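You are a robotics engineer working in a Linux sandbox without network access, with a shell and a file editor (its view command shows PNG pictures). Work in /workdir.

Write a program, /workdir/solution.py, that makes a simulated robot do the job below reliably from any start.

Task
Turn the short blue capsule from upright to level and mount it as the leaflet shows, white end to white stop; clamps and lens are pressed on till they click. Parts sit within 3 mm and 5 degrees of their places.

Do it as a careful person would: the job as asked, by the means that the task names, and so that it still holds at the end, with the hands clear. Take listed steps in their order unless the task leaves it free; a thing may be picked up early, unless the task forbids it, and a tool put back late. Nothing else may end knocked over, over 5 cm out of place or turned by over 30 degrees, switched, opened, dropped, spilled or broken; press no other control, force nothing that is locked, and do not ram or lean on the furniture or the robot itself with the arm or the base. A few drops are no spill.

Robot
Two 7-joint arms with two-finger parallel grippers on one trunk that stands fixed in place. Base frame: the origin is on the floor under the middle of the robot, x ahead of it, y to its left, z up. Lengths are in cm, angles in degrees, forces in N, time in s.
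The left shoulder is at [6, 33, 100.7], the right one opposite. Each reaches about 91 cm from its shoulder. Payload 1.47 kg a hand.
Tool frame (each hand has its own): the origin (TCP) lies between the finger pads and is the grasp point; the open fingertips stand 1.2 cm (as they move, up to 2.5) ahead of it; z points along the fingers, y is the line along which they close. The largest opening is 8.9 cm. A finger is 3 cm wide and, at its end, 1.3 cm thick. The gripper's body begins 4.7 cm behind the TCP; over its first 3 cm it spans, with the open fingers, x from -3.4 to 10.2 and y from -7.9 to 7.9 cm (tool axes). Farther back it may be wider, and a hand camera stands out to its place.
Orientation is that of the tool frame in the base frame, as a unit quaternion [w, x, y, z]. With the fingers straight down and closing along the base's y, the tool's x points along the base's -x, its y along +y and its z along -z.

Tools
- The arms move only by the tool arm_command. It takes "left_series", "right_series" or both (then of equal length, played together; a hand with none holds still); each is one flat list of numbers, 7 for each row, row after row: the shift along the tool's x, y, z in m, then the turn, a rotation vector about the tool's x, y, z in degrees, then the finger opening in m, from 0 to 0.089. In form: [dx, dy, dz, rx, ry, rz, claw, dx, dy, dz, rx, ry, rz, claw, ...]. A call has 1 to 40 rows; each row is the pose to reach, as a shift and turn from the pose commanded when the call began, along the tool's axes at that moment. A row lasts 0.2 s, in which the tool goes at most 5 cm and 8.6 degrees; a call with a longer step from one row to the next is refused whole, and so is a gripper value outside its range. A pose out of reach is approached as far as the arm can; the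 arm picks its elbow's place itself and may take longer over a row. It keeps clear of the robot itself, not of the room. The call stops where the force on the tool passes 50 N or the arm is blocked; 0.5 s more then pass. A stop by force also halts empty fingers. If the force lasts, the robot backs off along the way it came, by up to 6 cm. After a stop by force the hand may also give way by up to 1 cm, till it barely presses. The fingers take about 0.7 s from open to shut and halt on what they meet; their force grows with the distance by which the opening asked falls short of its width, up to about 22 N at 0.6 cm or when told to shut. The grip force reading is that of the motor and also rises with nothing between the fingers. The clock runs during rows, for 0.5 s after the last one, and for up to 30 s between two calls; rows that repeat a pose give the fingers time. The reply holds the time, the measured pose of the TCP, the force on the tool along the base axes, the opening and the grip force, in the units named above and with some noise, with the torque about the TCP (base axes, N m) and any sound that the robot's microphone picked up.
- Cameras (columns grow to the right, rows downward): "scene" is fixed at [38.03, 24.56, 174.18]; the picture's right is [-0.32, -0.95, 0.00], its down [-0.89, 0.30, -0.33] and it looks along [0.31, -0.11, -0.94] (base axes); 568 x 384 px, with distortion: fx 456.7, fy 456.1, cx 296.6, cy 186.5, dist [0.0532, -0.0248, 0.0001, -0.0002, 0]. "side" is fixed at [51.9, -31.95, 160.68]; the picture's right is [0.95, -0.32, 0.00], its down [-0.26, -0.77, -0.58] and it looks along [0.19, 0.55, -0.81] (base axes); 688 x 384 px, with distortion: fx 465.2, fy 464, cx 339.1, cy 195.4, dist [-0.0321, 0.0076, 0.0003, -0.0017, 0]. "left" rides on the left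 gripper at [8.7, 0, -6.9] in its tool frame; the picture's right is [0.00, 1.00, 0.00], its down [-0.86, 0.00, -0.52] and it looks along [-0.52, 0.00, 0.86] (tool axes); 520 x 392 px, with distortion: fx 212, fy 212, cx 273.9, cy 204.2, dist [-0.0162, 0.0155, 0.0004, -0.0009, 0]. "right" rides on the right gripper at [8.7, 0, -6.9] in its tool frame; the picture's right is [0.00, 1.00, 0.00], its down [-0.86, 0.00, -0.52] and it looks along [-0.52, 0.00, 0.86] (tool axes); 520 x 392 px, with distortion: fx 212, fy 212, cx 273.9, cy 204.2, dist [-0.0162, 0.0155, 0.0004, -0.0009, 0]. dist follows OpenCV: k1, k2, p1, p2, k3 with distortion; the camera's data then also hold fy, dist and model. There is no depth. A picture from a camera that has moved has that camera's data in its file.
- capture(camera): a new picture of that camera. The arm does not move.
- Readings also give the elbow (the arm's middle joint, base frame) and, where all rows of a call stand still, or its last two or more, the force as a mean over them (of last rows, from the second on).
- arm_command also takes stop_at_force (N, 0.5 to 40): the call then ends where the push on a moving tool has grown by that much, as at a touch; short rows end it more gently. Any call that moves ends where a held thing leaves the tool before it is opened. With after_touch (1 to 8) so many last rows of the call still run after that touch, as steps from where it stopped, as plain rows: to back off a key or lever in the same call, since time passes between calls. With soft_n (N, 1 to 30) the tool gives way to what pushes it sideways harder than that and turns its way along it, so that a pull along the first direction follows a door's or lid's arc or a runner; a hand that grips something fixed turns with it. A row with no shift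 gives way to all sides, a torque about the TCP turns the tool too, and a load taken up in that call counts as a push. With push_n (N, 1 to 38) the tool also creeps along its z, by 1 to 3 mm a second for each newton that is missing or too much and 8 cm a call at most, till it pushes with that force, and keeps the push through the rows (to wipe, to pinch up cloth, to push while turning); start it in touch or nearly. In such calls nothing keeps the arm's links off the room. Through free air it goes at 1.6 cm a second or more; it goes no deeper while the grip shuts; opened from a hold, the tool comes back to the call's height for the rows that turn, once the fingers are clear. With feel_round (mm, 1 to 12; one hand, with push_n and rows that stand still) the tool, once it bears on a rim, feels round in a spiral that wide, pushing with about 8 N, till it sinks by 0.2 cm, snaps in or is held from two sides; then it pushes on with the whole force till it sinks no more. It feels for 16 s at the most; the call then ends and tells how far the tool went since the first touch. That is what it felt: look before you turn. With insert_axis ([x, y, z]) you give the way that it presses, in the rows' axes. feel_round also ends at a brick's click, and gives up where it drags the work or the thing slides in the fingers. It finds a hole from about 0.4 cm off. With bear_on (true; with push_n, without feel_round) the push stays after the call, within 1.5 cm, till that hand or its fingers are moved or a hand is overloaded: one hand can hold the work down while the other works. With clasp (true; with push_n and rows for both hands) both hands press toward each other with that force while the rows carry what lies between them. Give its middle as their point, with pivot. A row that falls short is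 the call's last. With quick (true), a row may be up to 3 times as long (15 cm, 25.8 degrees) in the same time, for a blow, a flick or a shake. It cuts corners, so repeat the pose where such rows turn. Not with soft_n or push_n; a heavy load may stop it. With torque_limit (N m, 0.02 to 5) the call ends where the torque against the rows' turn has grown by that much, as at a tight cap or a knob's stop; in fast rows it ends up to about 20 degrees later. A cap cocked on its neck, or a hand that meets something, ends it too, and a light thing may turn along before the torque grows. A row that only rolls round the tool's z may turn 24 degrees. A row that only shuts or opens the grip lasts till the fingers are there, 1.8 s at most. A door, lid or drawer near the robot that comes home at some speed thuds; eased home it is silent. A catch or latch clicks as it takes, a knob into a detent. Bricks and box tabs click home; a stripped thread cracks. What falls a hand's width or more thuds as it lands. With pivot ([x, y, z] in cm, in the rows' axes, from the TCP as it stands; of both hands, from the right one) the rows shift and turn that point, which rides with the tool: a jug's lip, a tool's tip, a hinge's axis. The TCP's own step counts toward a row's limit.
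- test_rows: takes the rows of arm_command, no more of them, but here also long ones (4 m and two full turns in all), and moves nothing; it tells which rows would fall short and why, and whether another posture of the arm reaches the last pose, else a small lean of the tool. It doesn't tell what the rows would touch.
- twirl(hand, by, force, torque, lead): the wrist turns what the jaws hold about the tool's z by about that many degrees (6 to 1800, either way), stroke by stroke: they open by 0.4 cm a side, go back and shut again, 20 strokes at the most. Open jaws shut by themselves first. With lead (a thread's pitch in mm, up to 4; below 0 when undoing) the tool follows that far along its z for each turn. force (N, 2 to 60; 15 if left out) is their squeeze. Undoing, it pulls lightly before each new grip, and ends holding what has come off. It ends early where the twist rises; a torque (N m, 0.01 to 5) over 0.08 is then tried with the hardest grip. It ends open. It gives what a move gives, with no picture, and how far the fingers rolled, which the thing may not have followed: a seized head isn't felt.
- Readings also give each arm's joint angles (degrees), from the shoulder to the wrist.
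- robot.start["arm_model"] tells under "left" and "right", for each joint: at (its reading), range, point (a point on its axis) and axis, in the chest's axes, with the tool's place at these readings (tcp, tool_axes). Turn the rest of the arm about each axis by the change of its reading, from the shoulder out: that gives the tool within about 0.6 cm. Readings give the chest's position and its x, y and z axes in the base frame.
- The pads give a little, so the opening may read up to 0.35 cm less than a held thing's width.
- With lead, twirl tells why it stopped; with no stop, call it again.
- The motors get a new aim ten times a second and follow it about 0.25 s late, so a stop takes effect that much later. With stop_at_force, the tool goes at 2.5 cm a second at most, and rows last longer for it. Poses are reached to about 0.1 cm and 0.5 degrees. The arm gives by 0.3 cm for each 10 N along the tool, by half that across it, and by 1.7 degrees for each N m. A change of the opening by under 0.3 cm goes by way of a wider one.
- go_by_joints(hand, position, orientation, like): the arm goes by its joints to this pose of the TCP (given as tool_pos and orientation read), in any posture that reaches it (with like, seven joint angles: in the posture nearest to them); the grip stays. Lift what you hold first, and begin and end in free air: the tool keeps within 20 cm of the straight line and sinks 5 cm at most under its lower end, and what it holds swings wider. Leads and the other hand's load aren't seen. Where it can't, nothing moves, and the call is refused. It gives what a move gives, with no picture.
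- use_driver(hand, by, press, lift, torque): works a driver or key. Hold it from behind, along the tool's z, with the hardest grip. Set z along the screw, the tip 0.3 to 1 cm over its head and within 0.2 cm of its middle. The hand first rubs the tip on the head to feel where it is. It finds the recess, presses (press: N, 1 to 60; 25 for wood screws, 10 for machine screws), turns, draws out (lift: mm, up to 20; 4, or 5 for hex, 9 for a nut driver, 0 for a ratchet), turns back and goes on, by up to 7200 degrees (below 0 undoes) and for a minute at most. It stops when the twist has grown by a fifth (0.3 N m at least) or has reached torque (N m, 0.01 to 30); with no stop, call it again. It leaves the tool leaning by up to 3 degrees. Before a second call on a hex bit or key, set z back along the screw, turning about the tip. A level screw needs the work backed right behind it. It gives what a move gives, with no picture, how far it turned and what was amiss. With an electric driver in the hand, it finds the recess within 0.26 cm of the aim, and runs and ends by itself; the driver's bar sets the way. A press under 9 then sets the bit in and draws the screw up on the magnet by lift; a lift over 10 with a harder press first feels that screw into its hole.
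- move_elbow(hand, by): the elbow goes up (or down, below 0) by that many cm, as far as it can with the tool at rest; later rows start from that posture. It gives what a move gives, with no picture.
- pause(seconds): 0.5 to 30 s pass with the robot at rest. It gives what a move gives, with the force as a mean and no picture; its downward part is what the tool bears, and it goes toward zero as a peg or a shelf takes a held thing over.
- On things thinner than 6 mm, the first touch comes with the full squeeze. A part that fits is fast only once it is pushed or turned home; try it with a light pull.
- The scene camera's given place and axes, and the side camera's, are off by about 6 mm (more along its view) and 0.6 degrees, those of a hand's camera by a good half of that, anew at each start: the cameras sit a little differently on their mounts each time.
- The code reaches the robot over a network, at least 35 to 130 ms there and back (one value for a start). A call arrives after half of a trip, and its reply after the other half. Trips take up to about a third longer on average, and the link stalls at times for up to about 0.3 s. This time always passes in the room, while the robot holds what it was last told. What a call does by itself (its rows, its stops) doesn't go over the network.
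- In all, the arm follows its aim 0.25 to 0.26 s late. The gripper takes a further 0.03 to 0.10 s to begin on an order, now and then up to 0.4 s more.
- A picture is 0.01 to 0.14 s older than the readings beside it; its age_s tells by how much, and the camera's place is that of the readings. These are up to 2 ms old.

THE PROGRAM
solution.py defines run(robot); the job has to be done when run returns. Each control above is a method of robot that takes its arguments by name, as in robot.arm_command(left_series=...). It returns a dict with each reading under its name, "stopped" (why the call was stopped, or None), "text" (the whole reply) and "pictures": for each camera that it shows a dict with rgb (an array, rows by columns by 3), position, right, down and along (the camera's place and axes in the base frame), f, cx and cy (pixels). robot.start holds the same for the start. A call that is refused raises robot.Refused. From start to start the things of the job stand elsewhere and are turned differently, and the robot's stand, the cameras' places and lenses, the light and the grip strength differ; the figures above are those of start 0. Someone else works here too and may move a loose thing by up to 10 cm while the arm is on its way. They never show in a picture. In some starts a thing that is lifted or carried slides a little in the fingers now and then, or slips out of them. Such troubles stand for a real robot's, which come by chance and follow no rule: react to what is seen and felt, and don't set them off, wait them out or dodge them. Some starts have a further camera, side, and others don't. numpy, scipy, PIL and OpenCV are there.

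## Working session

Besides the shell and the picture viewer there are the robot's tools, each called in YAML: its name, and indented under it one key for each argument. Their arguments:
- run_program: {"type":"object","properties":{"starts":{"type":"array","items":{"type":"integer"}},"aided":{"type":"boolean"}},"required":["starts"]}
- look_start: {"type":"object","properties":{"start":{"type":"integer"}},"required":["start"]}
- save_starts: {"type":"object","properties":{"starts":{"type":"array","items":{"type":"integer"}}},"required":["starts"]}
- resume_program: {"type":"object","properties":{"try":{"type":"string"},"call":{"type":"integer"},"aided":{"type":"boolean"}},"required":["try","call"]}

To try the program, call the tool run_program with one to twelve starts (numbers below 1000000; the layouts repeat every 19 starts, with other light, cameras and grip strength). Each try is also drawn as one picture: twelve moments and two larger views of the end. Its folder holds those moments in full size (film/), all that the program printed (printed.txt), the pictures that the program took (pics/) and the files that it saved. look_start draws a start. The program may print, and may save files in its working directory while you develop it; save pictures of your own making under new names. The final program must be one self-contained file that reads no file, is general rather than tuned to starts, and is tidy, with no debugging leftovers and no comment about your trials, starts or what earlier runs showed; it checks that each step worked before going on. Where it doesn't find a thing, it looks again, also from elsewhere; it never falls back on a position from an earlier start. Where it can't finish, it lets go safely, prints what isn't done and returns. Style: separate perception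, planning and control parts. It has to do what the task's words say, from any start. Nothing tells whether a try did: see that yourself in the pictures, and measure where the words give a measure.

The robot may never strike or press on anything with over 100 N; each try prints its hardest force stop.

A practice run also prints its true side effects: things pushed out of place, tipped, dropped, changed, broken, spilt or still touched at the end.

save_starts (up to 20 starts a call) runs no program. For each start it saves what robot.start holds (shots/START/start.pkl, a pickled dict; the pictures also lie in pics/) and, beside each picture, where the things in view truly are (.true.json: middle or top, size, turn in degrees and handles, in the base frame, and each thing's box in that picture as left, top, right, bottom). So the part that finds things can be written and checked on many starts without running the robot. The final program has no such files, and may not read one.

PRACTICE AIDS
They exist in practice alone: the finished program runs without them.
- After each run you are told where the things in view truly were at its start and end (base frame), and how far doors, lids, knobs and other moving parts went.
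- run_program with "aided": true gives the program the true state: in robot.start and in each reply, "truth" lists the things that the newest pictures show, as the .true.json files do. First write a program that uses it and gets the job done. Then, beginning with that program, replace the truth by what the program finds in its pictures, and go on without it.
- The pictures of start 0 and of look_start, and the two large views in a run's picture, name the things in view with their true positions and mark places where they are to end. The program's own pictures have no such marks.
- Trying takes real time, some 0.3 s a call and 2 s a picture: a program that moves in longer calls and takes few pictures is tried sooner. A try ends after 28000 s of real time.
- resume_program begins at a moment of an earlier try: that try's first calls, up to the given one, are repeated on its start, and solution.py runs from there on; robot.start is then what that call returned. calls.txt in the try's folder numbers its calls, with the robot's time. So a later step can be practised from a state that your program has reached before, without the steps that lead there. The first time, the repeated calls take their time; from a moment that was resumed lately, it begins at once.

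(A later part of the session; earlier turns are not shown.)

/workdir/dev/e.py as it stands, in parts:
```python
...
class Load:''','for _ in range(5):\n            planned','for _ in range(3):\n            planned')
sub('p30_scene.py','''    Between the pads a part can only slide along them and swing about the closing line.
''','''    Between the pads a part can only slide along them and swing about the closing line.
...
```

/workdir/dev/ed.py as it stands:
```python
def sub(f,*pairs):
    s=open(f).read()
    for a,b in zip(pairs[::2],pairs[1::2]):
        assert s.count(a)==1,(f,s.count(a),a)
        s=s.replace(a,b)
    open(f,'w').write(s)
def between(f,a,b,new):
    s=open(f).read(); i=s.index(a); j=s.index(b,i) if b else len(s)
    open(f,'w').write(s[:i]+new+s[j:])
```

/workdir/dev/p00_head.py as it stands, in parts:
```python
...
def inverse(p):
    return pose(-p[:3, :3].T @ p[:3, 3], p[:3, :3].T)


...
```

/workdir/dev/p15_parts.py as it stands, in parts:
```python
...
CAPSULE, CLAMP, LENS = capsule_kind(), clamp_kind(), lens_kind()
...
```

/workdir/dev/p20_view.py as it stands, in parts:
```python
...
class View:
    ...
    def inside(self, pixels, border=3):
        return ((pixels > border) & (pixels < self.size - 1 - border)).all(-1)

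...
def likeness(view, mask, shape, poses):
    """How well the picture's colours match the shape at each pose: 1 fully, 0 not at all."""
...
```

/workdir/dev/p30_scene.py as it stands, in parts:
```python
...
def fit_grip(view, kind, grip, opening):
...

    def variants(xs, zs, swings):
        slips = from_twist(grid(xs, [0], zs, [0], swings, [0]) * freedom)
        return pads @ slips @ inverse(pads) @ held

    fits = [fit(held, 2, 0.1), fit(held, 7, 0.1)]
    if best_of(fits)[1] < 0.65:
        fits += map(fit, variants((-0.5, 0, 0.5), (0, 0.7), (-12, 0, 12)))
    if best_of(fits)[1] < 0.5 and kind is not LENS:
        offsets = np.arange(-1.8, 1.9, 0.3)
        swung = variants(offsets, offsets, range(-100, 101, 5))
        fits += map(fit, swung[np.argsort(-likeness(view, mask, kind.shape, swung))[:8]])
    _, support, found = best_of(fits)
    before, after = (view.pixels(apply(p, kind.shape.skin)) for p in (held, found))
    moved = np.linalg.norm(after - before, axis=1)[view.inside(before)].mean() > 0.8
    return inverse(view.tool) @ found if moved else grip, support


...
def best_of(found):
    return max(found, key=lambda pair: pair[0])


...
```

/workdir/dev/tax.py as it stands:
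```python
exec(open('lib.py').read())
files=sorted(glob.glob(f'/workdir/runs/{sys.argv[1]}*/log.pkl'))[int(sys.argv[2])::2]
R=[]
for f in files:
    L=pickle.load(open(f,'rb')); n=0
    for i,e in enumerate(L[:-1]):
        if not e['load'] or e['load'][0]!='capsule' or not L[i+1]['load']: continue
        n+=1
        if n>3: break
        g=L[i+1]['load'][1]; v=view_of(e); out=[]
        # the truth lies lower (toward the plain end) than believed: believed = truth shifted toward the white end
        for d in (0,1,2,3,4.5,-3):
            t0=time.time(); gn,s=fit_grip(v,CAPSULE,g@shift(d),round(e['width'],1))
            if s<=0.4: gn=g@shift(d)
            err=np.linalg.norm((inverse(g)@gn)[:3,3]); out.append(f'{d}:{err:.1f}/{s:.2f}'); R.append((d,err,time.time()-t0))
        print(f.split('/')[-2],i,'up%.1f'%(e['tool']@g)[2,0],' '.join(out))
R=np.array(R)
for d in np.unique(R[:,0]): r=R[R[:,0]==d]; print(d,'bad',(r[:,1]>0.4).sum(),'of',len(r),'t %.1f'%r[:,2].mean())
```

View /workdir/m1.png

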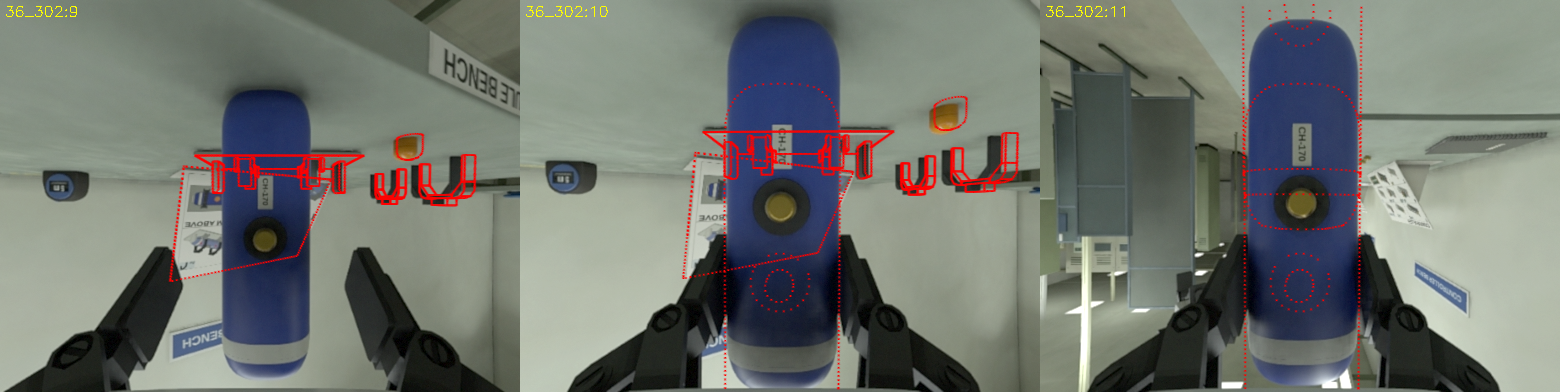

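```bash
cd /workdir/dev; python - <<'P'
from ed import *
sub('p30_scene.py',
'''    if best_of(fits)[1] < 0.5 and kind is not LENS:
        offsets = np.arange(-1.8, 1.9, 0.3)
        swung = variants(offsets, offsets, range(-100, 101, 5))
        fits += map(fit, swung[np.argsort(-likeness(view, mask, kind.shape, swung))[:8]])
''','''        for slide, swing in ((1.8, 100), (5.1, 10)) if kind is not LENS else ():
            offsets = np.arange(-slide, slide + 0.1, 0.3)
            moved = variants(offsets, offsets, range(-swing, swing + 1, 5))
            fits += map(fit, moved[np.argsort(-likeness(view, mask, kind.shape, moved))[:6]])
''',
'''    moved = np.linalg.norm(after - before, axis=1)[view.inside(before)].mean() > 0.8
    return inverse(view.tool) @ found if moved else grip, support
''','''    shifted = np.linalg.norm(after - before, axis=1)[view.inside(before)].mean() > 0.8
    return inverse(view.tool) @ found if shifted else grip, support
''')
P
export OMP_NUM_THREADS=1 OPENBLAS_NUM_THREADS=1; python tax.py 036 0 > n0.txt 2>&1 & python tax.py 036 1 > n1.txt 2>&1; wait; cat n0.txt n1.txt
```

```text
036_start115 8 up1.0 0:0.0/0.83 1:0.1/0.83 2:0.1/0.76 3:0.1/0.83 4.5:0.1/0.77 -3:0.1/0.76
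036_start115 9 up0.0 0:0.0/0.87 1:0.0/0.88 2:0.0/0.88 3:0.1/0.83 4.5:0.1/0.83 -3:0.0/0.87
036_start301 9 up1.0 0:0.0/0.72 1:0.0/0.75 2:0.0/0.76 3:0.0/0.72 4.5:0.0/0.72 -3:0.0/0.72
036_start301 10 up1.0 0:0.0/0.68 1:0.0/0.75 2:0.1/0.75 3:0.0/0.67 4.5:0.0/0.67 -3:0.0/0.68
036_start301 11 up-0.0 0:0.0/0.75 1:0.0/0.78 2:0.0/0.80 3:0.0/0.75 4.5:0.0/0.75 -3:0.0/0.75
036_start303 9 up1.0 0:0.0/0.93 1:0.1/0.92 2:0.1/0.91 3:0.0/0.92 4.5:0.0/0.92 -3:0.0/0.92
036_start303 15 up0.0 0:0.0/0.78 1:0.1/0.69 2:0.1/0.69 3:0.0/0.76 4.5:0.0/0.70 -3:0.0/0.70
036_start303 16 up0.0 0:0.0/0.75 1:0.1/0.68 2:0.0/0.67 3:0.0/0.65 4.5:0.1/0.67 -3:0.1/0.67
036_start309 9 up1.0 0:0.1/0.85 1:0.0/0.85 2:0.0/0.85 3:0.0/0.85 4.5:0.0/0.85 -3:0.0/0.85
036_start309 10 up0.0 0:0.0/0.86 1:0.1/0.86 2:0.1/0.80 3:0.1/0.88 4.5:0.1/0.88 -3:0.1/0.86
036_start313 9 up1.0 0:0.0/0.90 1:0.0/0.90 2:0.0/0.90 3:0.0/0.88 4.5:0.0/0.90 -3:0.0/0.90
036_start313 15 up0.0 0:0.0/0.83 1:0.0/0.74 2:0.0/0.74 3:0.0/0.74 4.5:0.0/0.74 -3:0.0/0.74
036_start313 16 up0.0 0:0.0/0.66 1:0.0/0.68 2:0.0/0.69 3:0.0/0.68 4.5:0.0/0.69 -3:0.0/0.69
036_start315 10 up1.0 0:0.0/0.69 1:0.0/0.72 2:0.0/0.73 3:0.0/0.68 4.5:0.0/0.68 -3:0.0/0.69
036_start315 18 up0.0 0:0.0/0.61 1:0.1/0.73 2:0.0/0.71 3:0.1/0.72 4.5:0.0/0.60 -3:0.0/0.65
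036_start315 19 up0.0 0:0.0/0.62 1:0.1/0.69 2:0.0/0.67 3:0.0/0.64 4.5:0.0/0.64 -3:0.0/0.64
-3.0 bad 0 of 16 t 4.0
0.0 bad 0 of 16 t 0.9
1.0 bad 0 of 16 t 4.3
2.0 bad 0 of 16 t 4.3
3.0 bad 0 of 16 t 4.1
4.5 bad 0 of 16 t 4.0
036_start133 9 up1.0 0:0.0/0.68 1:0.2/0.72 2:0.3/0.61 3:0.1/0.72 4.5:0.2/0.71 -3:0.1/0.72
036_start133 10 up0.0 0:0.0/0.84 1:0.0/0.83 2:0.0/0.84 3:0.0/0.84 4.5:0.0/0.84 -3:0.0/0.84
036_start302 10 up1.0 0:3.0/0.86 1:3.0/0.85 2:3.0/0.86 3:2.4/0.50 4.5:4.5/0.16 -3:3.0/0.86
036_start302 27 up0.0 0:0.0/0.73 1:0.1/0.71 2:0.0/0.75 3:0.1/0.73 4.5:0.0/0.76 -3:0.0/0.78
036_start302 35 up1.0 0:0.0/0.86 1:0.0/0.85 2:0.0/0.85 3:0.0/0.85 4.5:0.0/0.85 -3:0.0/0.85
036_start307 10 up1.0 0:0.0/0.90 1:0.0/0.90 2:0.2/0.90 3:0.1/0.89 4.5:0.0/0.89 -3:0.1/0.89
036_start307 16 up0.0 0:0.0/0.71 1:0.0/0.67 2:0.0/0.65 3:0.0/0.66 4.5:0.0/0.66 -3:0.0/0.65
036_start307 17 up-0.0 0:0.0/0.72 1:0.0/0.66 2:0.0/0.66 3:0.0/0.66 4.5:0.0/0.67 -3:0.0/0.66
036_start312 14 up-0.0 0:0.0/0.78 1:0.6/0.68 2:0.0/0.78 3:0.1/0.78 4.5:0.0/0.77 -3:0.0/0.77
036_start312 21 up1.0 0:0.0/0.82 1:0.0/0.83 2:0.0/0.83 3:0.0/0.83 4.5:0.0/0.83 -3:0.0/0.82
036_start312 22 up0.0 0:0.0/0.84 1:0.0/0.83 2:0.1/0.83 3:0.0/0.80 4.5:0.0/0.81 -3:0.0/0.80
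036_start314 8 up1.0 0:0.0/0.75 1:0.0/0.75 2:0.0/0.75 3:0.1/0.69 4.5:0.1/0.72 -3:0.0/0.75
036_start314 16 up1.0 0:0.0/0.68 1:0.0/0.75 2:0.0/0.69 3:0.0/0.75 4.5:0.0/0.74 -3:0.0/0.74
036_start314 17 up0.0 0:0.0/0.63 1:0.0/0.69 2:0.0/0.68 3:0.0/0.63 4.5:0.0/0.68 -3:0.0/0.63
036_start316 8 up1.0 0:0.0/0.94 1:0.1/0.95 2:0.1/0.95 3:0.1/0.94 4.5:0.1/0.95 -3:0.1/0.92
036_start316 14 up-0.0 0:0.0/0.68 1:0.0/0.74 2:0.0/0.69 3:0.0/0.69 4.5:0.0/0.69 -3:0.0/0.69
036_start316 15 up-0.0 0:0.0/0.70 1:0.0/0.78 2:0.0/0.69 3:0.0/0.69 4.5:0.0/0.69 -3:0.0/0.69
-3.0 bad 1 of 17 t 3.7
0.0 bad 1 of 17 t 0.8
1.0 bad 2 of 17 t 4.0
2.0 bad 1 of 17 t 4.3
3.0 bad 1 of 17 t 4.0
4.5 bad 1 of 17 t 3.9
```

```bash
cd /workdir/dev; ls; cat p55_skills.py
```

```text
appendix.py
armmodel.txt
bak1
bak2
bak3
bak4
base.py
br.pkl
build.sh
ca.pkl
drop.py
e.py
e1.py
e2.py
e3.py
e4.py
e5.py
e6.py
e7.py
e8.py
e9.py
ed.py
ev.py
fit_cap.py
fit_fingers.py
k0.py
kin0.py
lib.py
mk.sh
mont.py
n0.txt
n1.txt
n2.txt
n3.txt
o1.txt
o2.txt
old
ov.sh
p00_head.py
p10_solid.py
p15_parts.py
p20_view.py
p30_scene.py
p40_arm.py
p45_plan.py
p47_route.py
p50_rig.py
p55_skills.py
p60_job.py
sfit.py
sh.py
shp.py
t.py
t1.py
t2.py
t3.py
t4.py
t5.py
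t6.py
t7.py
tax.py
tfall.py
tgrip.py
tnear.py
tplan.py
tskim.py
tslide.py
tsurv.py
tsurv2.py
x1.py
x2.py
x3.py
# ======================================================================
# Control: looking, taking and placing
# ======================================================================

FEELING_PATTERN = [(0, 0)] + [(r * np.cos(a), r * np.sin(a)) for r, count in ((0.17, 6), (0.33, 9))
                              for a in np.arange(count) * 2.4]


@dataclass
class Load:
    """A part in a hand."""
    thing: Thing
    grasp: Grasp    # as it really lies in the fingers

    @property
    def grip(self):
        return inverse(self.grasp.tool)

    @grip.setter
    def grip(self, p):
        self.grasp = replace(self.grasp, tool=inverse(p))

    def balls(self):
        points = apply(self.grip, self.thing.kind.shape.skin[::8])
        return np.c_[points, np.full(len(points), 0.3)]

    def heights(self, tool):
        return apply(tool @ self.grip, self.thing.kind.shape.corners)[:, 2]

    def is_tall(self, tool):
        return np.ptp(self.heights(tool)) > HEADROOM


class Worker:
    """The skills of the robot; each checks its outcome and raises Trouble if that is bad."""

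    def __init__(self, robot):
        self.rig, self.bench = Rig(robot), Bench()
        self.planner = Planner(robot.start, self.bench)
        self.fixed_cameras = [c for c in ("scene", "side") if c in robot.start["pictures"]]
        self.mounts = {hand: [] for hand in HANDS}      # measurements of how its camera sits
        self.loads = dict.fromkeys(HANDS)

    # ---------- looking ----------

    def look(self, camera):
        """A View from a camera, knowing what of the robot is in its way."""
        view = View(self.rig.picture(camera))
        view.arms = np.concatenate([self.planner.cover(hand, self.rig.joints(hand))
                                    for hand in HANDS if hand != camera])
        if camera in HANDS:
            opening, load = round(self.rig.width(camera), 1), self.loads[camera]
            view.tool = self.rig.tool(camera)
            view.own = [(finger_shape(opening), view.tool), (palm_shape(opening), view.tool)]
            mounts = self.mounts[camera]
            if load:
                view.own.append((load.thing.kind.shape, view.tool @ load.grip))
            elif len(mounts) < 7:
                twist, support = fit_mount(view, opening)
                mounts += [twist] * int(support > 0.7)
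            if mounts:
                view.pose = view.tool @ CAMERA @ from_twist(np.median(mounts, axis=0))
        return view

    def overview(self):
        """Views from the fixed cameras, with both arms out of the way."""
        for hand in HANDS:
            self.park(hand)
        views = [self.look(camera) for camera in self.fixed_cameras]
        for view in views if self.bench.bracket.seen_close else ():
            self.bench.align(view)
        return views

    def looks_at(self, target, distance, angles):
        """Views of a target from the hands' cameras, for each (slant, swing) that is in reach."""
        for slant, swing in angles:
            lookout = self.planner.lookout(target, distance, slant, swing)
            if lookout:
                hand, joints = lookout
                self.travel(hand, joints)
                self.rig.move(hand, self.rig.aims[hand])
                yield self.look(hand)

    def scan(self):
        """Lists of views of the bench: from the fixed cameras, then piece by piece from above."""
        yield self.overview()
        for x, y in ((64, 0), (64, 32), (64, -32), (80, 25), (80, -25)):
            for view in self.looks_at(np.array([x, y, BENCH]), 42, [(15, 0)]):
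                yield [view]

    def inspect(self, thing):
        """Measure a thing from close by, from other sides too if need be."""
        slant = 45 if thing.middle[2] > BENCH + 6 else 20
        for view in self.looks_at(thing.middle, 27, [(slant, 0), (40, 50), (40, -50)]):
            if self.bench.measure(view, thing):
                return
        thing.forget()
        raise Trouble(f"the {thing.kind.name} does not show from close by")

    def examine(self, part, place):
        """Look for a part near a place from three sides; tells whether it was found."""
        distance = 24 if part.kind is LENS else 31
        views = list(self.looks_at(place, distance, [(10, 0), (42, 65), (42, -65)]))
        if len(views) < 3:
            views += self.looks_at(place, distance, [(42, 0)])
        if views and gap(pose(place), self.bench.bracket.pose)[0] < 22:
            self.bench.locate(views[0], self.bench.bracket, 4.0)
        return len(views) > 1 and self.bench.examine(views, part, place)

    def track_down(self, part):
        """Find a part that is lost, however it lies."""
        for k, views in enumerate(self.scan()):
            part.pose = self.bench.sighting(views, part)    # for now, to keep clear of it
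            if part.pose is not None and self.examine(part, part.middle):
                return
            part.forget()
            if k == 0 and self.examine(part, self.bench.bracket.middle):
                return
        raise Lost(f"the {part.kind.name} is nowhere to be seen")

    def watch(self, hand, thing):
        """Take a new picture; measure in it the hand's load, if any, and a thing on the bench."""
        view, load = self.look(hand), self.loads[hand]
        if load:
            kind = load.thing.kind
            grip, support = fit_grip(view, kind, load.grip, self.rig.width(hand))
            if support > 0.4:
                load.grip = grip
                view.own[2] = (kind.shape, view.tool @ grip)
        if thing and not self.bench.locate(view, thing):
            thing.forget()
            raise Trouble(f"the {thing.kind.name} is no longer where it was")
        return view

    # ---------- moving ----------

    def check(self, hand, stopped=None):
        """Raise Trouble if the hand has lost its load or a move was cut short."""
        load = self.loads[hand]
        felt_leaving = "left the" in str(stopped)
        if load and (felt_leaving or self.rig.width(hand) < 0.7 * load.grasp.width - 0.1):
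            self.loads[hand] = None
            for _ in range(2):      # a call that notices the loss ends early
                self.rig.grip(hand, load.grasp.opening)
            raise Trouble(f"the {load.thing.kind.name} slipped out of the fingers")
        if stopped:
            raise Trouble(f"the {hand} arm was stopped: {stopped}")

    def go(self, hand, target, step=2.0, **options):
        """A straight move that has to arrive; a miss is made good unless it bears on something."""
        for _ in range(2):
            self.check(hand, self.rig.move(hand, target, step, **options))
            if near(self.rig.tool(hand), target, 0.6, 2.5):
                return
            if np.linalg.norm(self.rig.force) > 5:
                break
        raise Trouble(f"the {hand} arm does not reach its aim")

    def travel(self, hand, goal):
        """Go through free air to a posture, once the other arm is out of the way."""
        if goal is not PARKED:
            self.park(other_hand(hand))
        load = self.loads[hand].balls() if self.loads[hand] else np.zeros((0, 4))
        for attempt in range(4):
            paths = self.planner.paths(hand, self.rig.joints(hand), goal, load,
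                                       self.rig.joints(other_hand(hand)))
            if len(paths) <= attempt:
                break
            try:
                for joints in paths[attempt]:
                    self.check(hand, self.rig.swing(hand, self.planner.arms[hand], joints))
                return
            except self.rig.robot.Refused:
                continue
        if goal is PARKED or self.is_parked(hand):
            raise Trouble(f"the {hand} arm has no free path")
        self.travel(hand, PARKED)
        self.travel(hand, goal)

    def is_parked(self, hand):
        return np.abs(self.rig.joints(hand) - PARKED)[:6].max() < 12

    def park(self, hand):
        if not self.is_parked(hand):
            self.travel(hand, PARKED)

    def draw_back(self, hand):
        """Take an open hand straight out from among the things, and up."""
        tool = self.rig.aims[hand]
        if self.planner.lowest(tool) < BENCH + HEADROOM:
            tool = tool @ shift(z=-BACK)
            self.rig.move(hand, tool, 1.0)
        tall = any(p.pose is None or p.pose[2, 3] > BENCH + 6 for p in self.bench.loose(CAPSULE))
        lack = BENCH + (19 if tall else HEADROOM) - self.planner.lowest(tool)
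        if lack > 0.3:
            self.rig.move(hand, shift(z=lack) @ tool)

    # ---------- taking ----------

    def take(self, thing, stop):
        """Grasp a part, with a new look at each step on the way in."""
        hand, grasp, kind = stop.hand, stop.grasp, thing.kind
        self.travel(hand, stop.joints["clear"])
        self.rig.grip(hand, grasp.opening)
        self.go(hand, stop.clear)
        self.bench.measure_neighbours(self.watch(hand, thing), thing)
        height = stop.clear[2, 3] - (stop.part @ grasp.tool @ shift(z=-BACK))[2, 3]
        steps = [(h, BACK) for h in np.linspace(height, 0, int(height / 5 + 0.7) + 1)[1:]]
        for rise, back in steps + [(0, 3), (0, 0)]:
            part = thing.nearest(stop.part)
            if not (near(part, stop.part, 2.5, 15) and self.planner.fits(hand, grasp, thing, part)):
                raise Moved(f"the {kind.name} is not where the grasp was planned")
            target = shift(z=rise) @ part @ grasp.tool @ shift(z=-back)
            self.go(hand, target, 0.5, stop_at_force=6)
            if back:
                self.watch(hand, thing)
        grip = inverse(self.rig.tool(hand)) @ thing.nearest(stop.part)
        self.rig.grip(hand, 0)
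        width, play = self.rig.width(hand), 1.3 if kind is CAPSULE and thing.fallen else 0.6
        if width < 0.15 or abs(width - grasp.width) > play:
            self.rig.grip(hand, grasp.opening)
            thing.forget()
            raise Trouble(f"the fingers did not close on the {kind.name}")
        held = replace(grasp, tool=inverse(between_pads(grip, grasp)), width=round(width, 1))
        self.loads[hand] = Load(thing, held)
        thing.forget()

    def lift(self, hand, fully=False):
        """Raise the load straight up, high enough to travel, and see how it lies in the fingers.

        A tall load is only raised off the bench, unless fully.
        """
        load, tool = self.loads[hand], self.rig.aims[hand]
        height = SKIM if load.is_tall(tool) and not fully else HEADROOM
        lack = BENCH + height - load.heights(tool).min()
        if lack > 2:
            limit = 9 if load.thing.kind is CAPSULE else 4.5
            caught = self.rig.move(hand, shift(z=1.5) @ tool, 0.5, rest=0, stop_at_force=limit)
            self.check(hand)
            if caught:
                self.rig.move(hand, tool, 0.5)
                self.let_go(hand)
                raise Trouble(f"the {load.thing.kind.name} is caught on something")
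        if lack > 0.3:
            self.go(hand, shift(z=lack) @ tool, 1.0)
            self.watch(hand, None)

    # ---------- placing ----------

    def tip_over(self, hand, goal):
        """Go to a posture with a tall load kept close over the bench, if there is room for that."""
        load, arm = self.loads[hand].balls(), self.planner.arms[hand]
        for joints in self.planner.skimming_path(hand, self.rig.joints(hand), goal, load):
            self.check(hand, self.rig.swing(hand, arm, joints))

    def bring(self, hand, part):
        """Carry the load to high over a pose that it is to take; gives the Stop there."""
        self.lift(hand)
        load, obstacles = self.loads[hand], self.planner.obstacles(hand)
        kind = load.thing.kind
        stop = (self.planner.stop(hand, kind, load.grasp, part, obstacles)
                or self.planner.best_stop(hand, kind, load.grasp, part, obstacles))
        if stop is None:
            raise Trouble(f"the {kind.name} can't be put there as it is held")
        if load.is_tall(self.rig.tool(hand)):
            self.tip_over(hand, stop.joints["above"])
        if not near(self.rig.tool(hand), stop.above, 4, 15):
            self.lift(hand, fully=True)
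            self.travel(hand, stop.joints["above"])
        self.go(hand, stop.above)
        return stop

    def lower(self, hand, target, force):
        """Lower the tool to a pose till its load touches; gives how far over it that was."""
        self.rig.move(hand, shift(z=-0.8) @ target, force / 12, stop_at_force=force)
        self.check(hand)
        return self.rig.tool(hand)[2, 3] - target[2, 3]

    def ease(self, hand):
        """Take the push or pull off the load."""
        for _ in range(4):
            force = self.rig.force[2]
            if abs(force) < 2:
                break
            self.rig.rise(hand, force / 25)

    def holds(self, hand):
        """Whether the load stays latched under a light pull."""
        start = self.rig.tool(hand)[2, 3]
        self.ease(hand)
        for _ in range(5):
            self.rig.rise(hand, 0.22)
            if self.rig.force[2] < -2.6:
                raised = self.rig.aims[hand]
                self.rig.move(hand, shift(z=start - raised[2, 3]) @ raised)
                return self.rig.latched is not False
            if self.rig.tool(hand)[2, 3] > start + 0.55:
                break
        return False

    def press(self, hand, target):
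        """Press a load that is in its guides home; tells whether it sits."""
        kind = self.loads[hand].thing.kind
        for force in (kind.touch + 3, kind.touch * 2 + 5) if kind.clicks else (7,):
            if not self.rig.latched:
                self.check(hand, self.rig.push(hand, force, 8))
        if kind.clicks:
            return self.holds(hand)
        return abs(self.rig.tool(hand)[2, 3] - target[2, 3]) < 0.5

    def seat(self, hand, target, tries):
        """Feel the load into its seat from just over it; tells whether it sits.

        A lead-in pushes the load toward the seat; on a flat rim, spots round about are tried.
        """
        kind = self.loads[hand].thing.kind
        spots, aim, pressed = iter(FEELING_PATTERN), target, 0
        for _ in range(tries):
            self.rig.latched = None
            short = self.lower(hand, aim, kind.touch)
            if short > kind.entry and kind is not LENS and not self.rig.latched:
                self.check(hand, self.rig.push(hand, kind.touch, 5))
                short = self.rig.tool(hand)[2, 3] - target[2, 3]
            aside, here = self.rig.force * (1, 1, 0), self.rig.tool(hand)
            if self.rig.latched or -0.65 < short <= kind.entry:
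                if self.press(hand, target):
                    self.ease(hand)
                    return True
                pressed += 1
            if short <= -0.65 or pressed > tries // 3:
                break
            if np.linalg.norm(aside) > 1.8 and kind is not LENS:
                off = (here[:3, 3] - target[:3, 3]) * (1, 1, 0) + 0.15 * unit(aside)
                aim = target = pose(off) @ target
            else:
                aim = pose((*next(spots), 0)) @ target
            height = max(short, kind.entry) + 0.7
            self.rig.move(hand, shift(z=height - short) @ here, 0.3)
            self.rig.move(hand, shift(z=height) @ aim, 0.3)
        return False

    def let_go(self, hand):
        self.rig.grip(hand, self.loads[hand].grasp.opening)
        self.loads[hand] = None
        self.draw_back(hand)

    def peek(self, hand):
        """Measure the bracket from beside a load that hides it from straight above."""
        above, load = self.rig.aims[hand], self.loads[hand].balls()
        sides = [above @ shift(y=y) for y in (11, -11, 8, -8)]
        joints = self.rig.joints(hand)
        sides = [side for side in sides if self.planner.within_reach(hand, joints, side, load)]
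        for side in sides[:2]:
            self.go(hand, side, 3.0)
            view = self.watch(hand, None)
            self.go(hand, above, 3.0)
            if self.bench.locate(view, self.bench.bracket):
                return
        raise Trouble("the bracket does not show beside the load")

    def mount(self, hand, seat, planned):
        """Put the load into its seat on the bracket; planned is its pose there as it was routed."""
        load, bracket = self.loads[hand], self.bench.bracket
        part, kind = load.thing, load.thing.kind
        in_sight = None if kind is CAPSULE else bracket

        def aim():
            return Thing(kind, bracket.pose @ seat).nearest(planned)

        def line_up():
            """Bring the load to just over its seat; tells whether that stayed where it was."""
            if in_sight:
                self.watch(hand, bracket)
            else:
                self.peek(hand)
            for height in (kind.hover + 2.5, kind.hover, kind.hover)[0 if in_sight else 2:]:
                if not near(aim(), planned, 2.5, 12):
                    return False
                self.go(hand, shift(z=height) @ aim() @ load.grasp.tool, 0.5, stop_at_force=6)
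                self.watch(hand, in_sight)
            if near(aim(), planned, 2.5, 12):
                self.go(hand, shift(z=kind.hover) @ aim() @ load.grasp.tool)
            return near(aim(), planned, 2.5, 12)

        here = self.rig.tool(hand)
        dropped_in = near(Thing(kind, here @ load.grip).nearest(aim()), aim(), 0.7, 8)
        seated = dropped_in and self.seat(hand, here, 1)
        for tries in (3, 7, len(FEELING_PATTERN)):
            if not seated:
                planned = self.bring(hand, aim()).part
                seated = line_up() and self.seat(hand, aim() @ load.grasp.tool, tries)
        if not seated:
            raise Trouble(f"the {kind.name} does not go into its seat")
        self.let_go(hand)
        self.confirm(hand, part, seat)

    def confirm(self, hand, part, seat):
        """Count a part as mounted if a picture shows it in its seat."""
        bracket = self.bench.bracket
        part.pose = bracket.pose @ seat
        further = self.looks_at(part.middle, 27, [(25, 0), (40, 50), (40, -50)])
        for view in itertools.chain([self.look(hand)], further):
            self.bench.locate(view, bracket, 4.0)
            if self.bench.shows_seated(view, part, seat):
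                return self.bench.set_seat(part, seat)
        part.forget()
        raise Trouble(f"the {part.kind.name} does not show in its seat")

    def set_down(self, hand, spot):
        """Put the load down on the bench and leave it there."""
        self.lift(hand)
        load = self.loads[hand]
        kind = load.thing.kind
        spot = self.bring(hand, self.planner.footing(load.grasp, spot)).part
        self.watch(hand, None)
        self.rig.move(hand, shift(z=2) @ spot @ load.grasp.tool, 0.5, stop_at_force=5)
        self.check(hand)
        self.touch_down(hand, shift(z=BENCH - apply(spot, kind.shape.corners)[:, 2].min()) @ spot)

    def put_aside(self, hand):
        """Set the load down on any free spot that the hand reaches."""
        self.lift(hand)
        load, obstacles = self.loads[hand], self.planner.obstacles(hand)
        kind = load.thing.kind
        for rest, place in itertools.product(kind.rests + kind.falls,
                                             self.planner.resting_places(load.thing)):
            spots = [self.planner.footing(load.grasp, pose(place) @ turned)
                     for turned in kind.turns(rest, 30)]
            stop = cheapest(self.planner.best_stop(hand, kind, load.grasp, spot, obstacles)
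                            for spot in spots)
            if stop and stop.cost < 4:
                return self.set_down(hand, stop.part)
        raise Trouble(f"there is no place to put the {kind.name} down")

    def touch_down(self, hand, spot=None):
        """Lower the hand till it or its load bears on something; leave the load there, at spot."""
        load, tool = self.loads[hand], self.rig.tool(hand)
        self.lower(hand, shift(z=BENCH - self.planner.lowest(tool, load.grasp.width)) @ tool, 3)
        load.thing.pose = spot
        self.let_go(hand)
```

```bash
cd /workdir/dev; cat p60_job.py; cat build.sh
```

```text
# ======================================================================
# The job
# ======================================================================

class Job:
    """The leaflet's steps in their order, each tried again when it goes wrong."""

    STEPS = (CAPSULE, CLAMP, CLAMP, LENS)
    TRIES = 14      # for each step; setting a part down for a new grasp counts as one

    def __init__(self, robot):
        self.worker = Worker(robot)
        self.bench, self.planner = self.worker.bench, self.worker.planner
        self.shunned = collections.Counter()    # failures of each (hand, grasp)
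        self.searches = 0       # of the whole bench, in vain

    def find_bracket(self):
        """Survey the bench till the bracket is found and has been measured from close by."""
        worker, bench, bracket = self.worker, self.bench, self.bench.bracket
        for views in worker.scan():
            bench.survey(views, [bracket] + [p for p in bench.loose() if p.pose is None])
            if bracket.pose is not None and self.attempt(worker.inspect, bracket):
                return
            bracket.forget()
            for clamp in bench.loose(CLAMP):    # from afar, two of them look like its cradles
                clamp.forget()
        raise Lost("the bracket is nowhere to be seen")

    def find(self, kind):
        """Make sure of where the bracket and the loose parts of a kind are."""
        worker, bench = self.worker, self.bench
        if bench.bracket.pose is None:
            self.find_bracket()
        for part in bench.loose(kind) * 2:      # finding one clamp can put the other in doubt
            if part.pose is None:
                worker.track_down(part)
            if kind.white_end and not part.seen_close:
                worker.inspect(part)

    def choose(self, kind):
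        """The best route for a part of this kind; one that has fallen comes first."""
        parts = [part for part in self.bench.loose(kind) if part.pose is not None]
        for group in ([p for p in parts if p.fallen], [p for p in parts if not p.fallen]):
            route = cheapest(Router(self.planner, part, self.shunned).route() for part in group)
            if route:
                return route
        for part in parts:
            part.forget()
        raise Trouble(f"no way leads from the {kind.name} to its seat")

    def advance(self, kind):
        """Bring one part of this kind to its seat, or a step nearer to it."""
        self.find(kind)
        route = self.choose(kind)
        hand = route.take.hand
        try:
            self.worker.take(route.thing, route.take)
            if route.leave is None:
                self.worker.put_aside(hand)
            elif route.seat is None:
                self.worker.set_down(hand, route.leave.part)
            else:
                self.worker.mount(hand, route.seat, route.leave.part)
        except Trouble as trouble:
            self.shunned[hand, route.take.grasp] += not isinstance(trouble, Moved)
            raise

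    def attempt(self, action, *arguments):
        """Do something that may fail; tells whether it worked."""
        try:
            action(*arguments)
        except (Trouble, self.worker.rig.robot.Refused) as trouble:
            print(f"Trouble: {trouble}.")
            self.searches += isinstance(trouble, Lost)
            return False
        return True

    def clear_hands(self):
        """Get both hands empty and clear of the things."""
        worker = self.worker
        for hand in HANDS:
            for release in (worker.put_aside, worker.put_aside, worker.touch_down):
                if worker.loads[hand]:
                    self.attempt(release, hand)
            self.attempt(worker.draw_back, hand)

    def step(self, kind):
        """Mount one part of this kind; tells whether that was done."""
        count = len(self.bench.loose(kind))
        for _ in range(self.TRIES):
            if not self.attempt(self.advance, kind):
                self.clear_hands()
            if len(self.bench.loose(kind)) < count:
                return True
            if self.searches == 3:
                break
        return False

    def run(self):
        self.clear_hands()
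        done = all(self.step(kind) for kind in self.STEPS)
        for hand in HANDS:
            self.attempt(self.worker.park, hand)
        if done:
            print("Done: capsule, both clamps and lens are mounted.")
        else:
            print("Not mounted:", ", ".join(part.kind.name for part in self.bench.loose()))


def run(robot):
    Job(robot).run()
#!/bin/bash
cd /workdir/dev
python - "$1" <<'P'
import glob,sys
s="\n\n\n".join(open(f).read().strip("\n") for f in sorted(glob.glob('p[0-9][0-9]_*.py')))+"\n"
if sys.argv[1]!='final': s+=open('appendix.py').read()
open('../solution.py','w').write(s); compile(s,'s','exec'); print(len(s.split('\n')),'lines')
P
```

```bash
cd /workdir/dev; cat p45_plan.py; cat ed.py
```

```text
# ======================================================================
# Planning: grasps, routes and paths
# ======================================================================

BACK = 6.0          # the straight way in to a grasp and out of it
HEADROOM = 10.5     # over the bench, for whatever travels
SKIM = 3.0          # over the bench, for a tall load while it is tipped over
INLAND = 66.0       # from this x on, the bench's front edge is well away
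BERTH = 9.0         # kept from loose parts where there is a choice
PARKED = np.array([-45.0, -15, 0, 115, 0, 80, 0])     # either arm, swung out of the way


def moved_balls(balls, position, axes):
    """Balls given in the tool frame, for rows of tool positions and axes."""
    centres = position[:, None] + np.einsum("nij,kj->nki", axes, balls[:, :3])
    return np.concatenate([centres, np.broadcast_to(balls[:, 3:], centres.shape[:2] + (1,))], -1)


class Obstacles:
    """The bench top, the robot's mast and other arm, and a box round each solid."""

    def __init__(self, placed, other_arm):
        boxes = [(p @ pose(solid.centre), solid.half_size) for shape, p in placed
                 for solid in shape.solids] + [(shift(-2, 0, 120), (9, 7, 50))]
        self.centres = np.array([frame[:3, 3] for frame, _ in boxes])
        self.axes = np.array([frame[:3, :3] for frame, _ in boxes])
        self.halves = np.array([half for _, half in boxes])
        self.other_arm = other_arm

    def clearance(self, balls, bench=True):
        """For each row of balls, how far they keep from everything."""
        centres, radii = balls[..., :3], balls[..., 3]
        low, high = centres.min((0, 1)) - 12, centres.max((0, 1)) + 12
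        size = np.linalg.norm(self.halves, axis=1, keepdims=True)
        least = centres[..., 2] - BENCH if bench else np.full(radii.shape, 99.0)
        close = ((self.centres + size > low) & (self.centres - size < high)).all(1)
        for centre, axes, half in zip(self.centres[close], self.axes[close], self.halves[close]):
            outside = np.maximum(np.abs((centres - centre) @ axes) - half, 0)
            least = np.minimum(least, np.sqrt((outside ** 2).sum(-1)))
        for ball in self.other_arm:
            if ((ball[:3] + ball[3] > low) & (ball[:3] - ball[3] < high)).all():
                least = np.minimum(least, np.linalg.norm(centres - ball[:3], axis=-1) - ball[3] - 2)
        return (least - radii).min(1)


@dataclass
class Stop:
    """Where and how a hand takes or leaves a part."""
    hand: str
    grasp: Grasp
    part: np.ndarray        # the part's pose there
    above: np.ndarray       # the tool over it, high enough to travel with the part
    clear: np.ndarray       # the empty tool, drawn back and high enough to travel
    joints: dict            # a posture for each of these two
    cost: float


@dataclass
class Route:
    thing: Thing
    take: Stop
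    leave: Stop                 # None where any free spot will do
    cost: float
    seat: np.ndarray = None     # None where the part is only set down, for a new grasp


def cheapest(options):
    return min(filter(None, options), key=lambda option: option.cost, default=None)


class Planner:
    """Chooses postures and paths that reach and touch nothing."""

    def __init__(self, start, bench):
        self.arms = {hand: Arm(hand, start) for hand in HANDS}
        self.bench = bench

    def cover(self, hand, joints):
        """Balls that cover an arm and its hand."""
        arm, joints = self.arms[hand], np.array([joints], float)
        balls = np.concatenate(hand_balls(WIDE_OPEN))
        return np.r_[arm.balls(joints)[0], moved_balls(balls, *arm.frames(joints)[3:])[0]]

    @staticmethod
    def lowest(tool, opening=4.0):
        """The height of the lowest point of a hand."""
        balls = np.concatenate(hand_balls(opening))
        return (apply(tool, balls[:, :3])[:, 2] - balls[:, 3]).min()

    def obstacles(self, hand, but=(), other_joints=PARKED, berth=0):
        balls, placed = self.cover(other_hand(hand), other_joints), self.bench.placed(but)
        for part in self.bench.loose() if berth else ():
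            if part.pose is not None:
                corners = apply(part.pose, part.kind.shape.corners)
                spans = zip(corners.min(0) - (berth, berth, 0), corners.max(0) + (berth, berth, 0))
                placed.append((Shape([Solid(grid(*spans))], grain=10), np.eye(4)))
        return Obstacles(placed, balls[balls[:, 3] > 1])

    def follow(self, hand, tool, further, obstacles):
        """The easiest posture for a tool pose, and on from it to further ones: (cost, postures).

        None if the arm has no such postures that touch nothing.
        """
        arm, body = self.arms[hand], hand_balls(WIDE_OPEN)[1][:-4]
        postures = arm.postures(tool)
        postures = postures[np.argsort(arm.strain(postures))[:75:5]]
        if not len(postures):
            return None
        tracks = [arm.track(postures, other) for other in further]
        runs = np.stack([postures] + [joints for joints, _ in tracks], 1)
        every = runs.reshape(-1, 7)
        links, own = arm.balls(every), moved_balls(body, *arm.frames(every)[3:])
        apart = np.linalg.norm(links[:, :, None, :3] - own[:, None, :, :3], axis=-1)
        good = (apart - links[:, :, None, 3] - own[:, None, :, 3]).min((1, 2)) > 0
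        good &= (obstacles.clearance(links) > 1.5) & (arm.slack(every).min(1) > 3)
        good = np.all([*good.reshape(runs.shape[:2]).T, *(miss < 0.3 for _, miss in tracks)], 0)
        swing = np.abs(runs - runs[:, :1]).max((1, 2))
        costs = np.where(good, arm.strain(runs).max(1) + ramp(swing, 30, 60) * 3, np.inf)
        return (costs.min(), runs[costs.argmin()]) if good.any() else None

    @staticmethod
    def room(grasp, tools, obstacles):
        """How far the hand's body, and its fingers, keep from things on the way through tools."""
        fingers, body = hand_balls(grasp.opening)
        way = np.concatenate([np.linspace(a[:3, 3], b[:3, 3], 4) for a, b in zip(tools, tools[1:])])
        axes = np.broadcast_to(tools[0][:3, :3], (len(way), 3, 3))
        return [obstacles.clearance(moved_balls(balls, way, axes)).min()
                for balls in (body, np.r_[fingers, hand_balls(grasp.width)[0]])]

    def fits(self, hand, grasp, thing, part):
        """Whether there is still room for a grasp, now that its part is known better."""
        contact = part @ grasp.tool
        tools = (contact @ shift(z=-BACK), contact)
        return min(self.room(grasp, tools, self.obstacles(hand, [thing]))) > -0.05

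    def stop(self, hand, kind, grasp, part, obstacles):
        """The Stop for this grasp on a part at this pose, or None if the arm can't make it."""
        contact = part @ grasp.tool
        if contact[2, 2] > 0.05 or self.lowest(contact, grasp.width) < BENCH:
            return None
        back, heights = contact @ shift(z=-BACK), apply(part, kind.shape.corners)[:, 2]
        rise = max(BENCH + HEADROOM, heights.max() + 2) - self.lowest(back)
        clear = shift(z=max(rise, 0)) @ back
        above = shift(z=max(BENCH + HEADROOM - heights.min(), kind.hover + 3)) @ contact
        wide, tight = self.room(grasp, (above, contact, back, clear), obstacles)
        roomy = wide > 0.4 and tight > 0.08
        found = roomy and self.follow(hand, contact, (above, clear), obstacles)
        if not found:
            return None
        cost, (_, over, drawn_back) = found
        cost += 3 * ramp(cost, 3, 6) + 2 * ramp(wide, 2, 0.4) + ramp(tight, 0.4, 0.08)
        return Stop(hand, grasp, part, above, clear, dict(above=over, clear=drawn_back), cost)

    def best_stop(self, hand, kind, grasp, part, obstacles):
        return cheapest(self.stop(hand, kind, grasp, part @ s, obstacles) for s in kind.symmetries)

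    def footing(self, grasp, spot):
        """A spot on the bench, raised a little where the fingers reach below the part's foot."""
        lack = BENCH + 0.2 - self.lowest(spot @ grasp.tool, grasp.width)
        return shift(z=lack) @ spot if 0.1 < lack < 1.0 else spot

    def resting_places(self, thing):
        """Free points of the bench to set a part down at, the handiest first."""
        size = np.ptp(thing.kind.shape.corners, axis=0).max() / 2
        spots = grid(np.arange(57.0 + size / 3, 72, 3), np.arange(-33, 34, 3), [BENCH])
        balls = np.c_[spots + (0, 0, 3), np.zeros(len(spots))][:, None]
        room = Obstacles(self.bench.placed([thing]), ()).clearance(balls, bench=False) - size
        order = np.argsort((spots[:, 0] - 55) / 4 + np.abs(spots[:, 1]) / 6 + 4 * ramp(room, 8, 2))
        chosen = []
        for spot in spots[order[room[order] > 2]]:
            if len(chosen) < 6 and all(np.linalg.norm(spot - other) > 7 for other in chosen):
                chosen.append(spot)
        return chosen

    def lookout(self, target, distance, slant, swing=0.0):
        """A (hand, posture) from which a hand's camera has a good view of target, or None.

        The line of sight leans by slant, and comes from the robot's side but for the swing.
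        """
        options = []
        for hand in HANDS:
            obstacles = self.obstacles(hand, berth=BERTH)
            x, y, _ = target - self.arms[hand].shoulder
            for aside, roll, farther in grid((0, 25, -25), (0, 80, -80, 150, -150), (0, 7)):
                # The target is to show above the fingers, 17 degrees off the tool's z.
                heading = np.degrees(np.arctan2(y, x)) + aside + swing
                sight = pose(target) @ turn("z", heading) @ turn("y", -slant) @ DOWN
                tool = (sight @ turn("z", roll) @ shift(z=-distance - farther) @ turn("y", 17)
                        @ pose(-CAMERA[:3, 3]))
                balls = moved_balls(np.concatenate(hand_balls(WIDE_OPEN)), tool[None, :3, 3],
                                    tool[None, :3, :3])
                found = obstacles.clearance(balls)[0] > 3 and self.follow(hand, tool, (), obstacles)
                if found:
                    folded = ramp(found[1][0, 3], 125, 160) + ramp(found[1][0, 5], 10, -40)
                    cost = found[0] + folded + abs(aside) / 30 + farther / 5 + abs(y) / 30
                    options.append((cost + abs(roll) / 300, hand, found[1][0]))
        return min(options, key=lambda option: option[0])[1:] if options else None

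    def clearances(self, hand, postures, load, obstacles):
        """How far an arm, its hand and its load keep from things in each of these postures."""
        arm, (fingers, body) = self.arms[hand], hand_balls(WIDE_OPEN)
        tool = moved_balls(np.r_[fingers[::3], body, load], *arm.frames(postures)[3:])
        return obstacles.clearance(np.concatenate([tool, arm.balls(postures)], 1))

    def nudged(self, hand, joints, target):
        """The posture nearest to this one for a tool pose close by, or None."""
        arm = self.arms[hand]
        (posture,), (miss,) = arm.track(joints[None], target, 8)
        return posture if miss < 0.3 and arm.slack(posture).min() > 3 else None

    def passable(self, hand, start, goal, load, obstacles, margin=1.8):
        """Whether a short move from one posture to another keeps clear of things."""
        room = self.clearances(hand, np.linspace(start, goal, 7), load, obstacles)
        return room[1:].min() > np.clip(room[0] - 0.2, 0.5, margin) and room[-1] > margin

    def within_reach(self, hand, joints, target, load):
        """Whether a short straight move from this posture arrives and touches nothing."""
        goal = self.nudged(hand, joints, target)
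        return goal is not None and self.passable(hand, joints, goal, load, self.obstacles(hand), 1)

    def low_postures(self, hand, joints, load, spot):
        """(cost, posture) pairs with the load turned as in this posture, low and toward a spot."""
        arm = self.arms[hand]
        tool = arm.tool(joints)
        points = apply(tool, load[:, :3])
        middle, inland = points.mean(0), spot + (np.clip(INLAND - spot[0], 0, 8), 0, 0)
        for place, rise in itertools.product((inland, (inland + spot) / 2, (spot + middle) / 2),
                                             (0, 1.5, 3, 5, 7.5, 10)):
            offset = shift(*(place - middle)[:2], BENCH + SKIM + rise - points[:, 2].min())
            posture = self.nudged(hand, joints, offset @ tool)
            if posture is not None:
                yield rise + max(INLAND - place[0], 0) / 2 + arm.strain(posture), posture

    def skimming_path(self, hand, start, goal, load):
        """Postures that turn a load on its way to goal, low and away from the edge, if any."""
        arm, obstacles = self.arms[hand], self.obstacles(hand, berth=BERTH)
        first, last = (apply(arm.tool(joints), load[:, :3]).mean(0) for joints in (start, goal))
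        legs = int((np.abs(goal - start) / ([20] * 6 + [40])).max()) + 2
        stages = [self.low_postures(hand, start + (goal - start) * part, load,
                                    first + (last - first) * part ** 2)
                  for part in np.arange(legs) / legs]
        ways = [(0.0, [start])]     # (cost, postures) up to each posture of a stage, the best first
        for stage in stages + [[(0.0, goal)]]:
            longer = (next(((total + cost, way + [posture]) for total, way in ways
                            if self.passable(hand, way[-1], posture, load, obstacles)), None)
                      for cost, posture in stage)
            ways = sorted(filter(None, longer), key=lambda pair: pair[0])
        return ways[0][1][1:] if ways else []

    def paths(self, hand, start, goal, load=np.zeros((0, 4)), other_joints=PARKED, berth=BERTH):
        """Paths from start to goal, the best first, each as the postures to pass on the way.

        Load is balls round a held part. Loose parts get a wide berth: they may be moved.
        """
        arm = self.arms[hand]
        obstacles = self.obstacles(hand, other_joints=other_joints, berth=berth)
        margin = 2.5 if len(load) else 4.0      # a load is carried low: it may slip
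        nodes = [np.array(start, float), np.array(goal, float)]
        ends = self.clearances(hand, np.array(nodes), load, obstacles)
        for joints in nodes[:2]:
            raised, tool = joints, arm.tool(joints)
            inward = unit((arm.shoulder - tool[:3, 3]) * (1, 1, 0))
            for rise in (8, 18):
                higher = pose(inward * rise / 2 + (0, 0, rise)) @ tool
                raised = arm.track(raised[None], higher)[0][0]
                nodes.append(raised)
            nodes.append(np.r_[joints[0] + joints[2], -20, 0, 100, 0, 80, joints[6]])
        nodes[2:] = [node for node in nodes[2:] if arm.slack(node).min() > 2]

        @functools.lru_cache(maxsize=None)
        def length(a, b):
            """Of the leg between two nodes; it counts more the closer it comes to things."""
            steps = int(np.abs(nodes[b] - nodes[a]).max() / 4) + 3
            room = self.clearances(hand, np.linspace(nodes[a], nodes[b], steps), load, obstacles)
            part = np.linspace(0, 1, steps)
            wanted = np.minimum(ends[0] - 0.5 + 6 * part if a == 0 else margin, margin)
            wanted = np.minimum(ends[1] - 0.5 + 6 * (1 - part) if b == 1 else margin, wanted)
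            short = max((wanted - room).max(), 0)
            if (room < np.minimum(wanted, 1.5)).any():
                return np.inf
            return 30 + np.linalg.norm(nodes[b] - nodes[a]) + 150 * short

        ways = [(0, *between, 1) for count in range(4)
                for between in itertools.permutations(range(2, len(nodes)), count)]
        lengths = [sum(map(length, way, way[1:])) for way in ways]
        if berth and min(lengths) == np.inf:
            return self.paths(hand, start, goal, load, other_joints, 0)
        return [[nodes[k] for k in ways[n][1:]] for n in np.argsort(lengths) if lengths[n] < np.inf]
def sub(f,*pairs):
    s=open(f).read()
    for a,b in zip(pairs[::2],pairs[1::2]):
        assert s.count(a)==1,(f,s.count(a),a)
        s=s.replace(a,b)
    open(f,'w').write(s)
def between(f,a,b,new):
    s=open(f).read(); i=s.index(a); j=s.index(b,i) if b else len(s)
    open(f,'w').write(s[:i]+new+s[j:])
```

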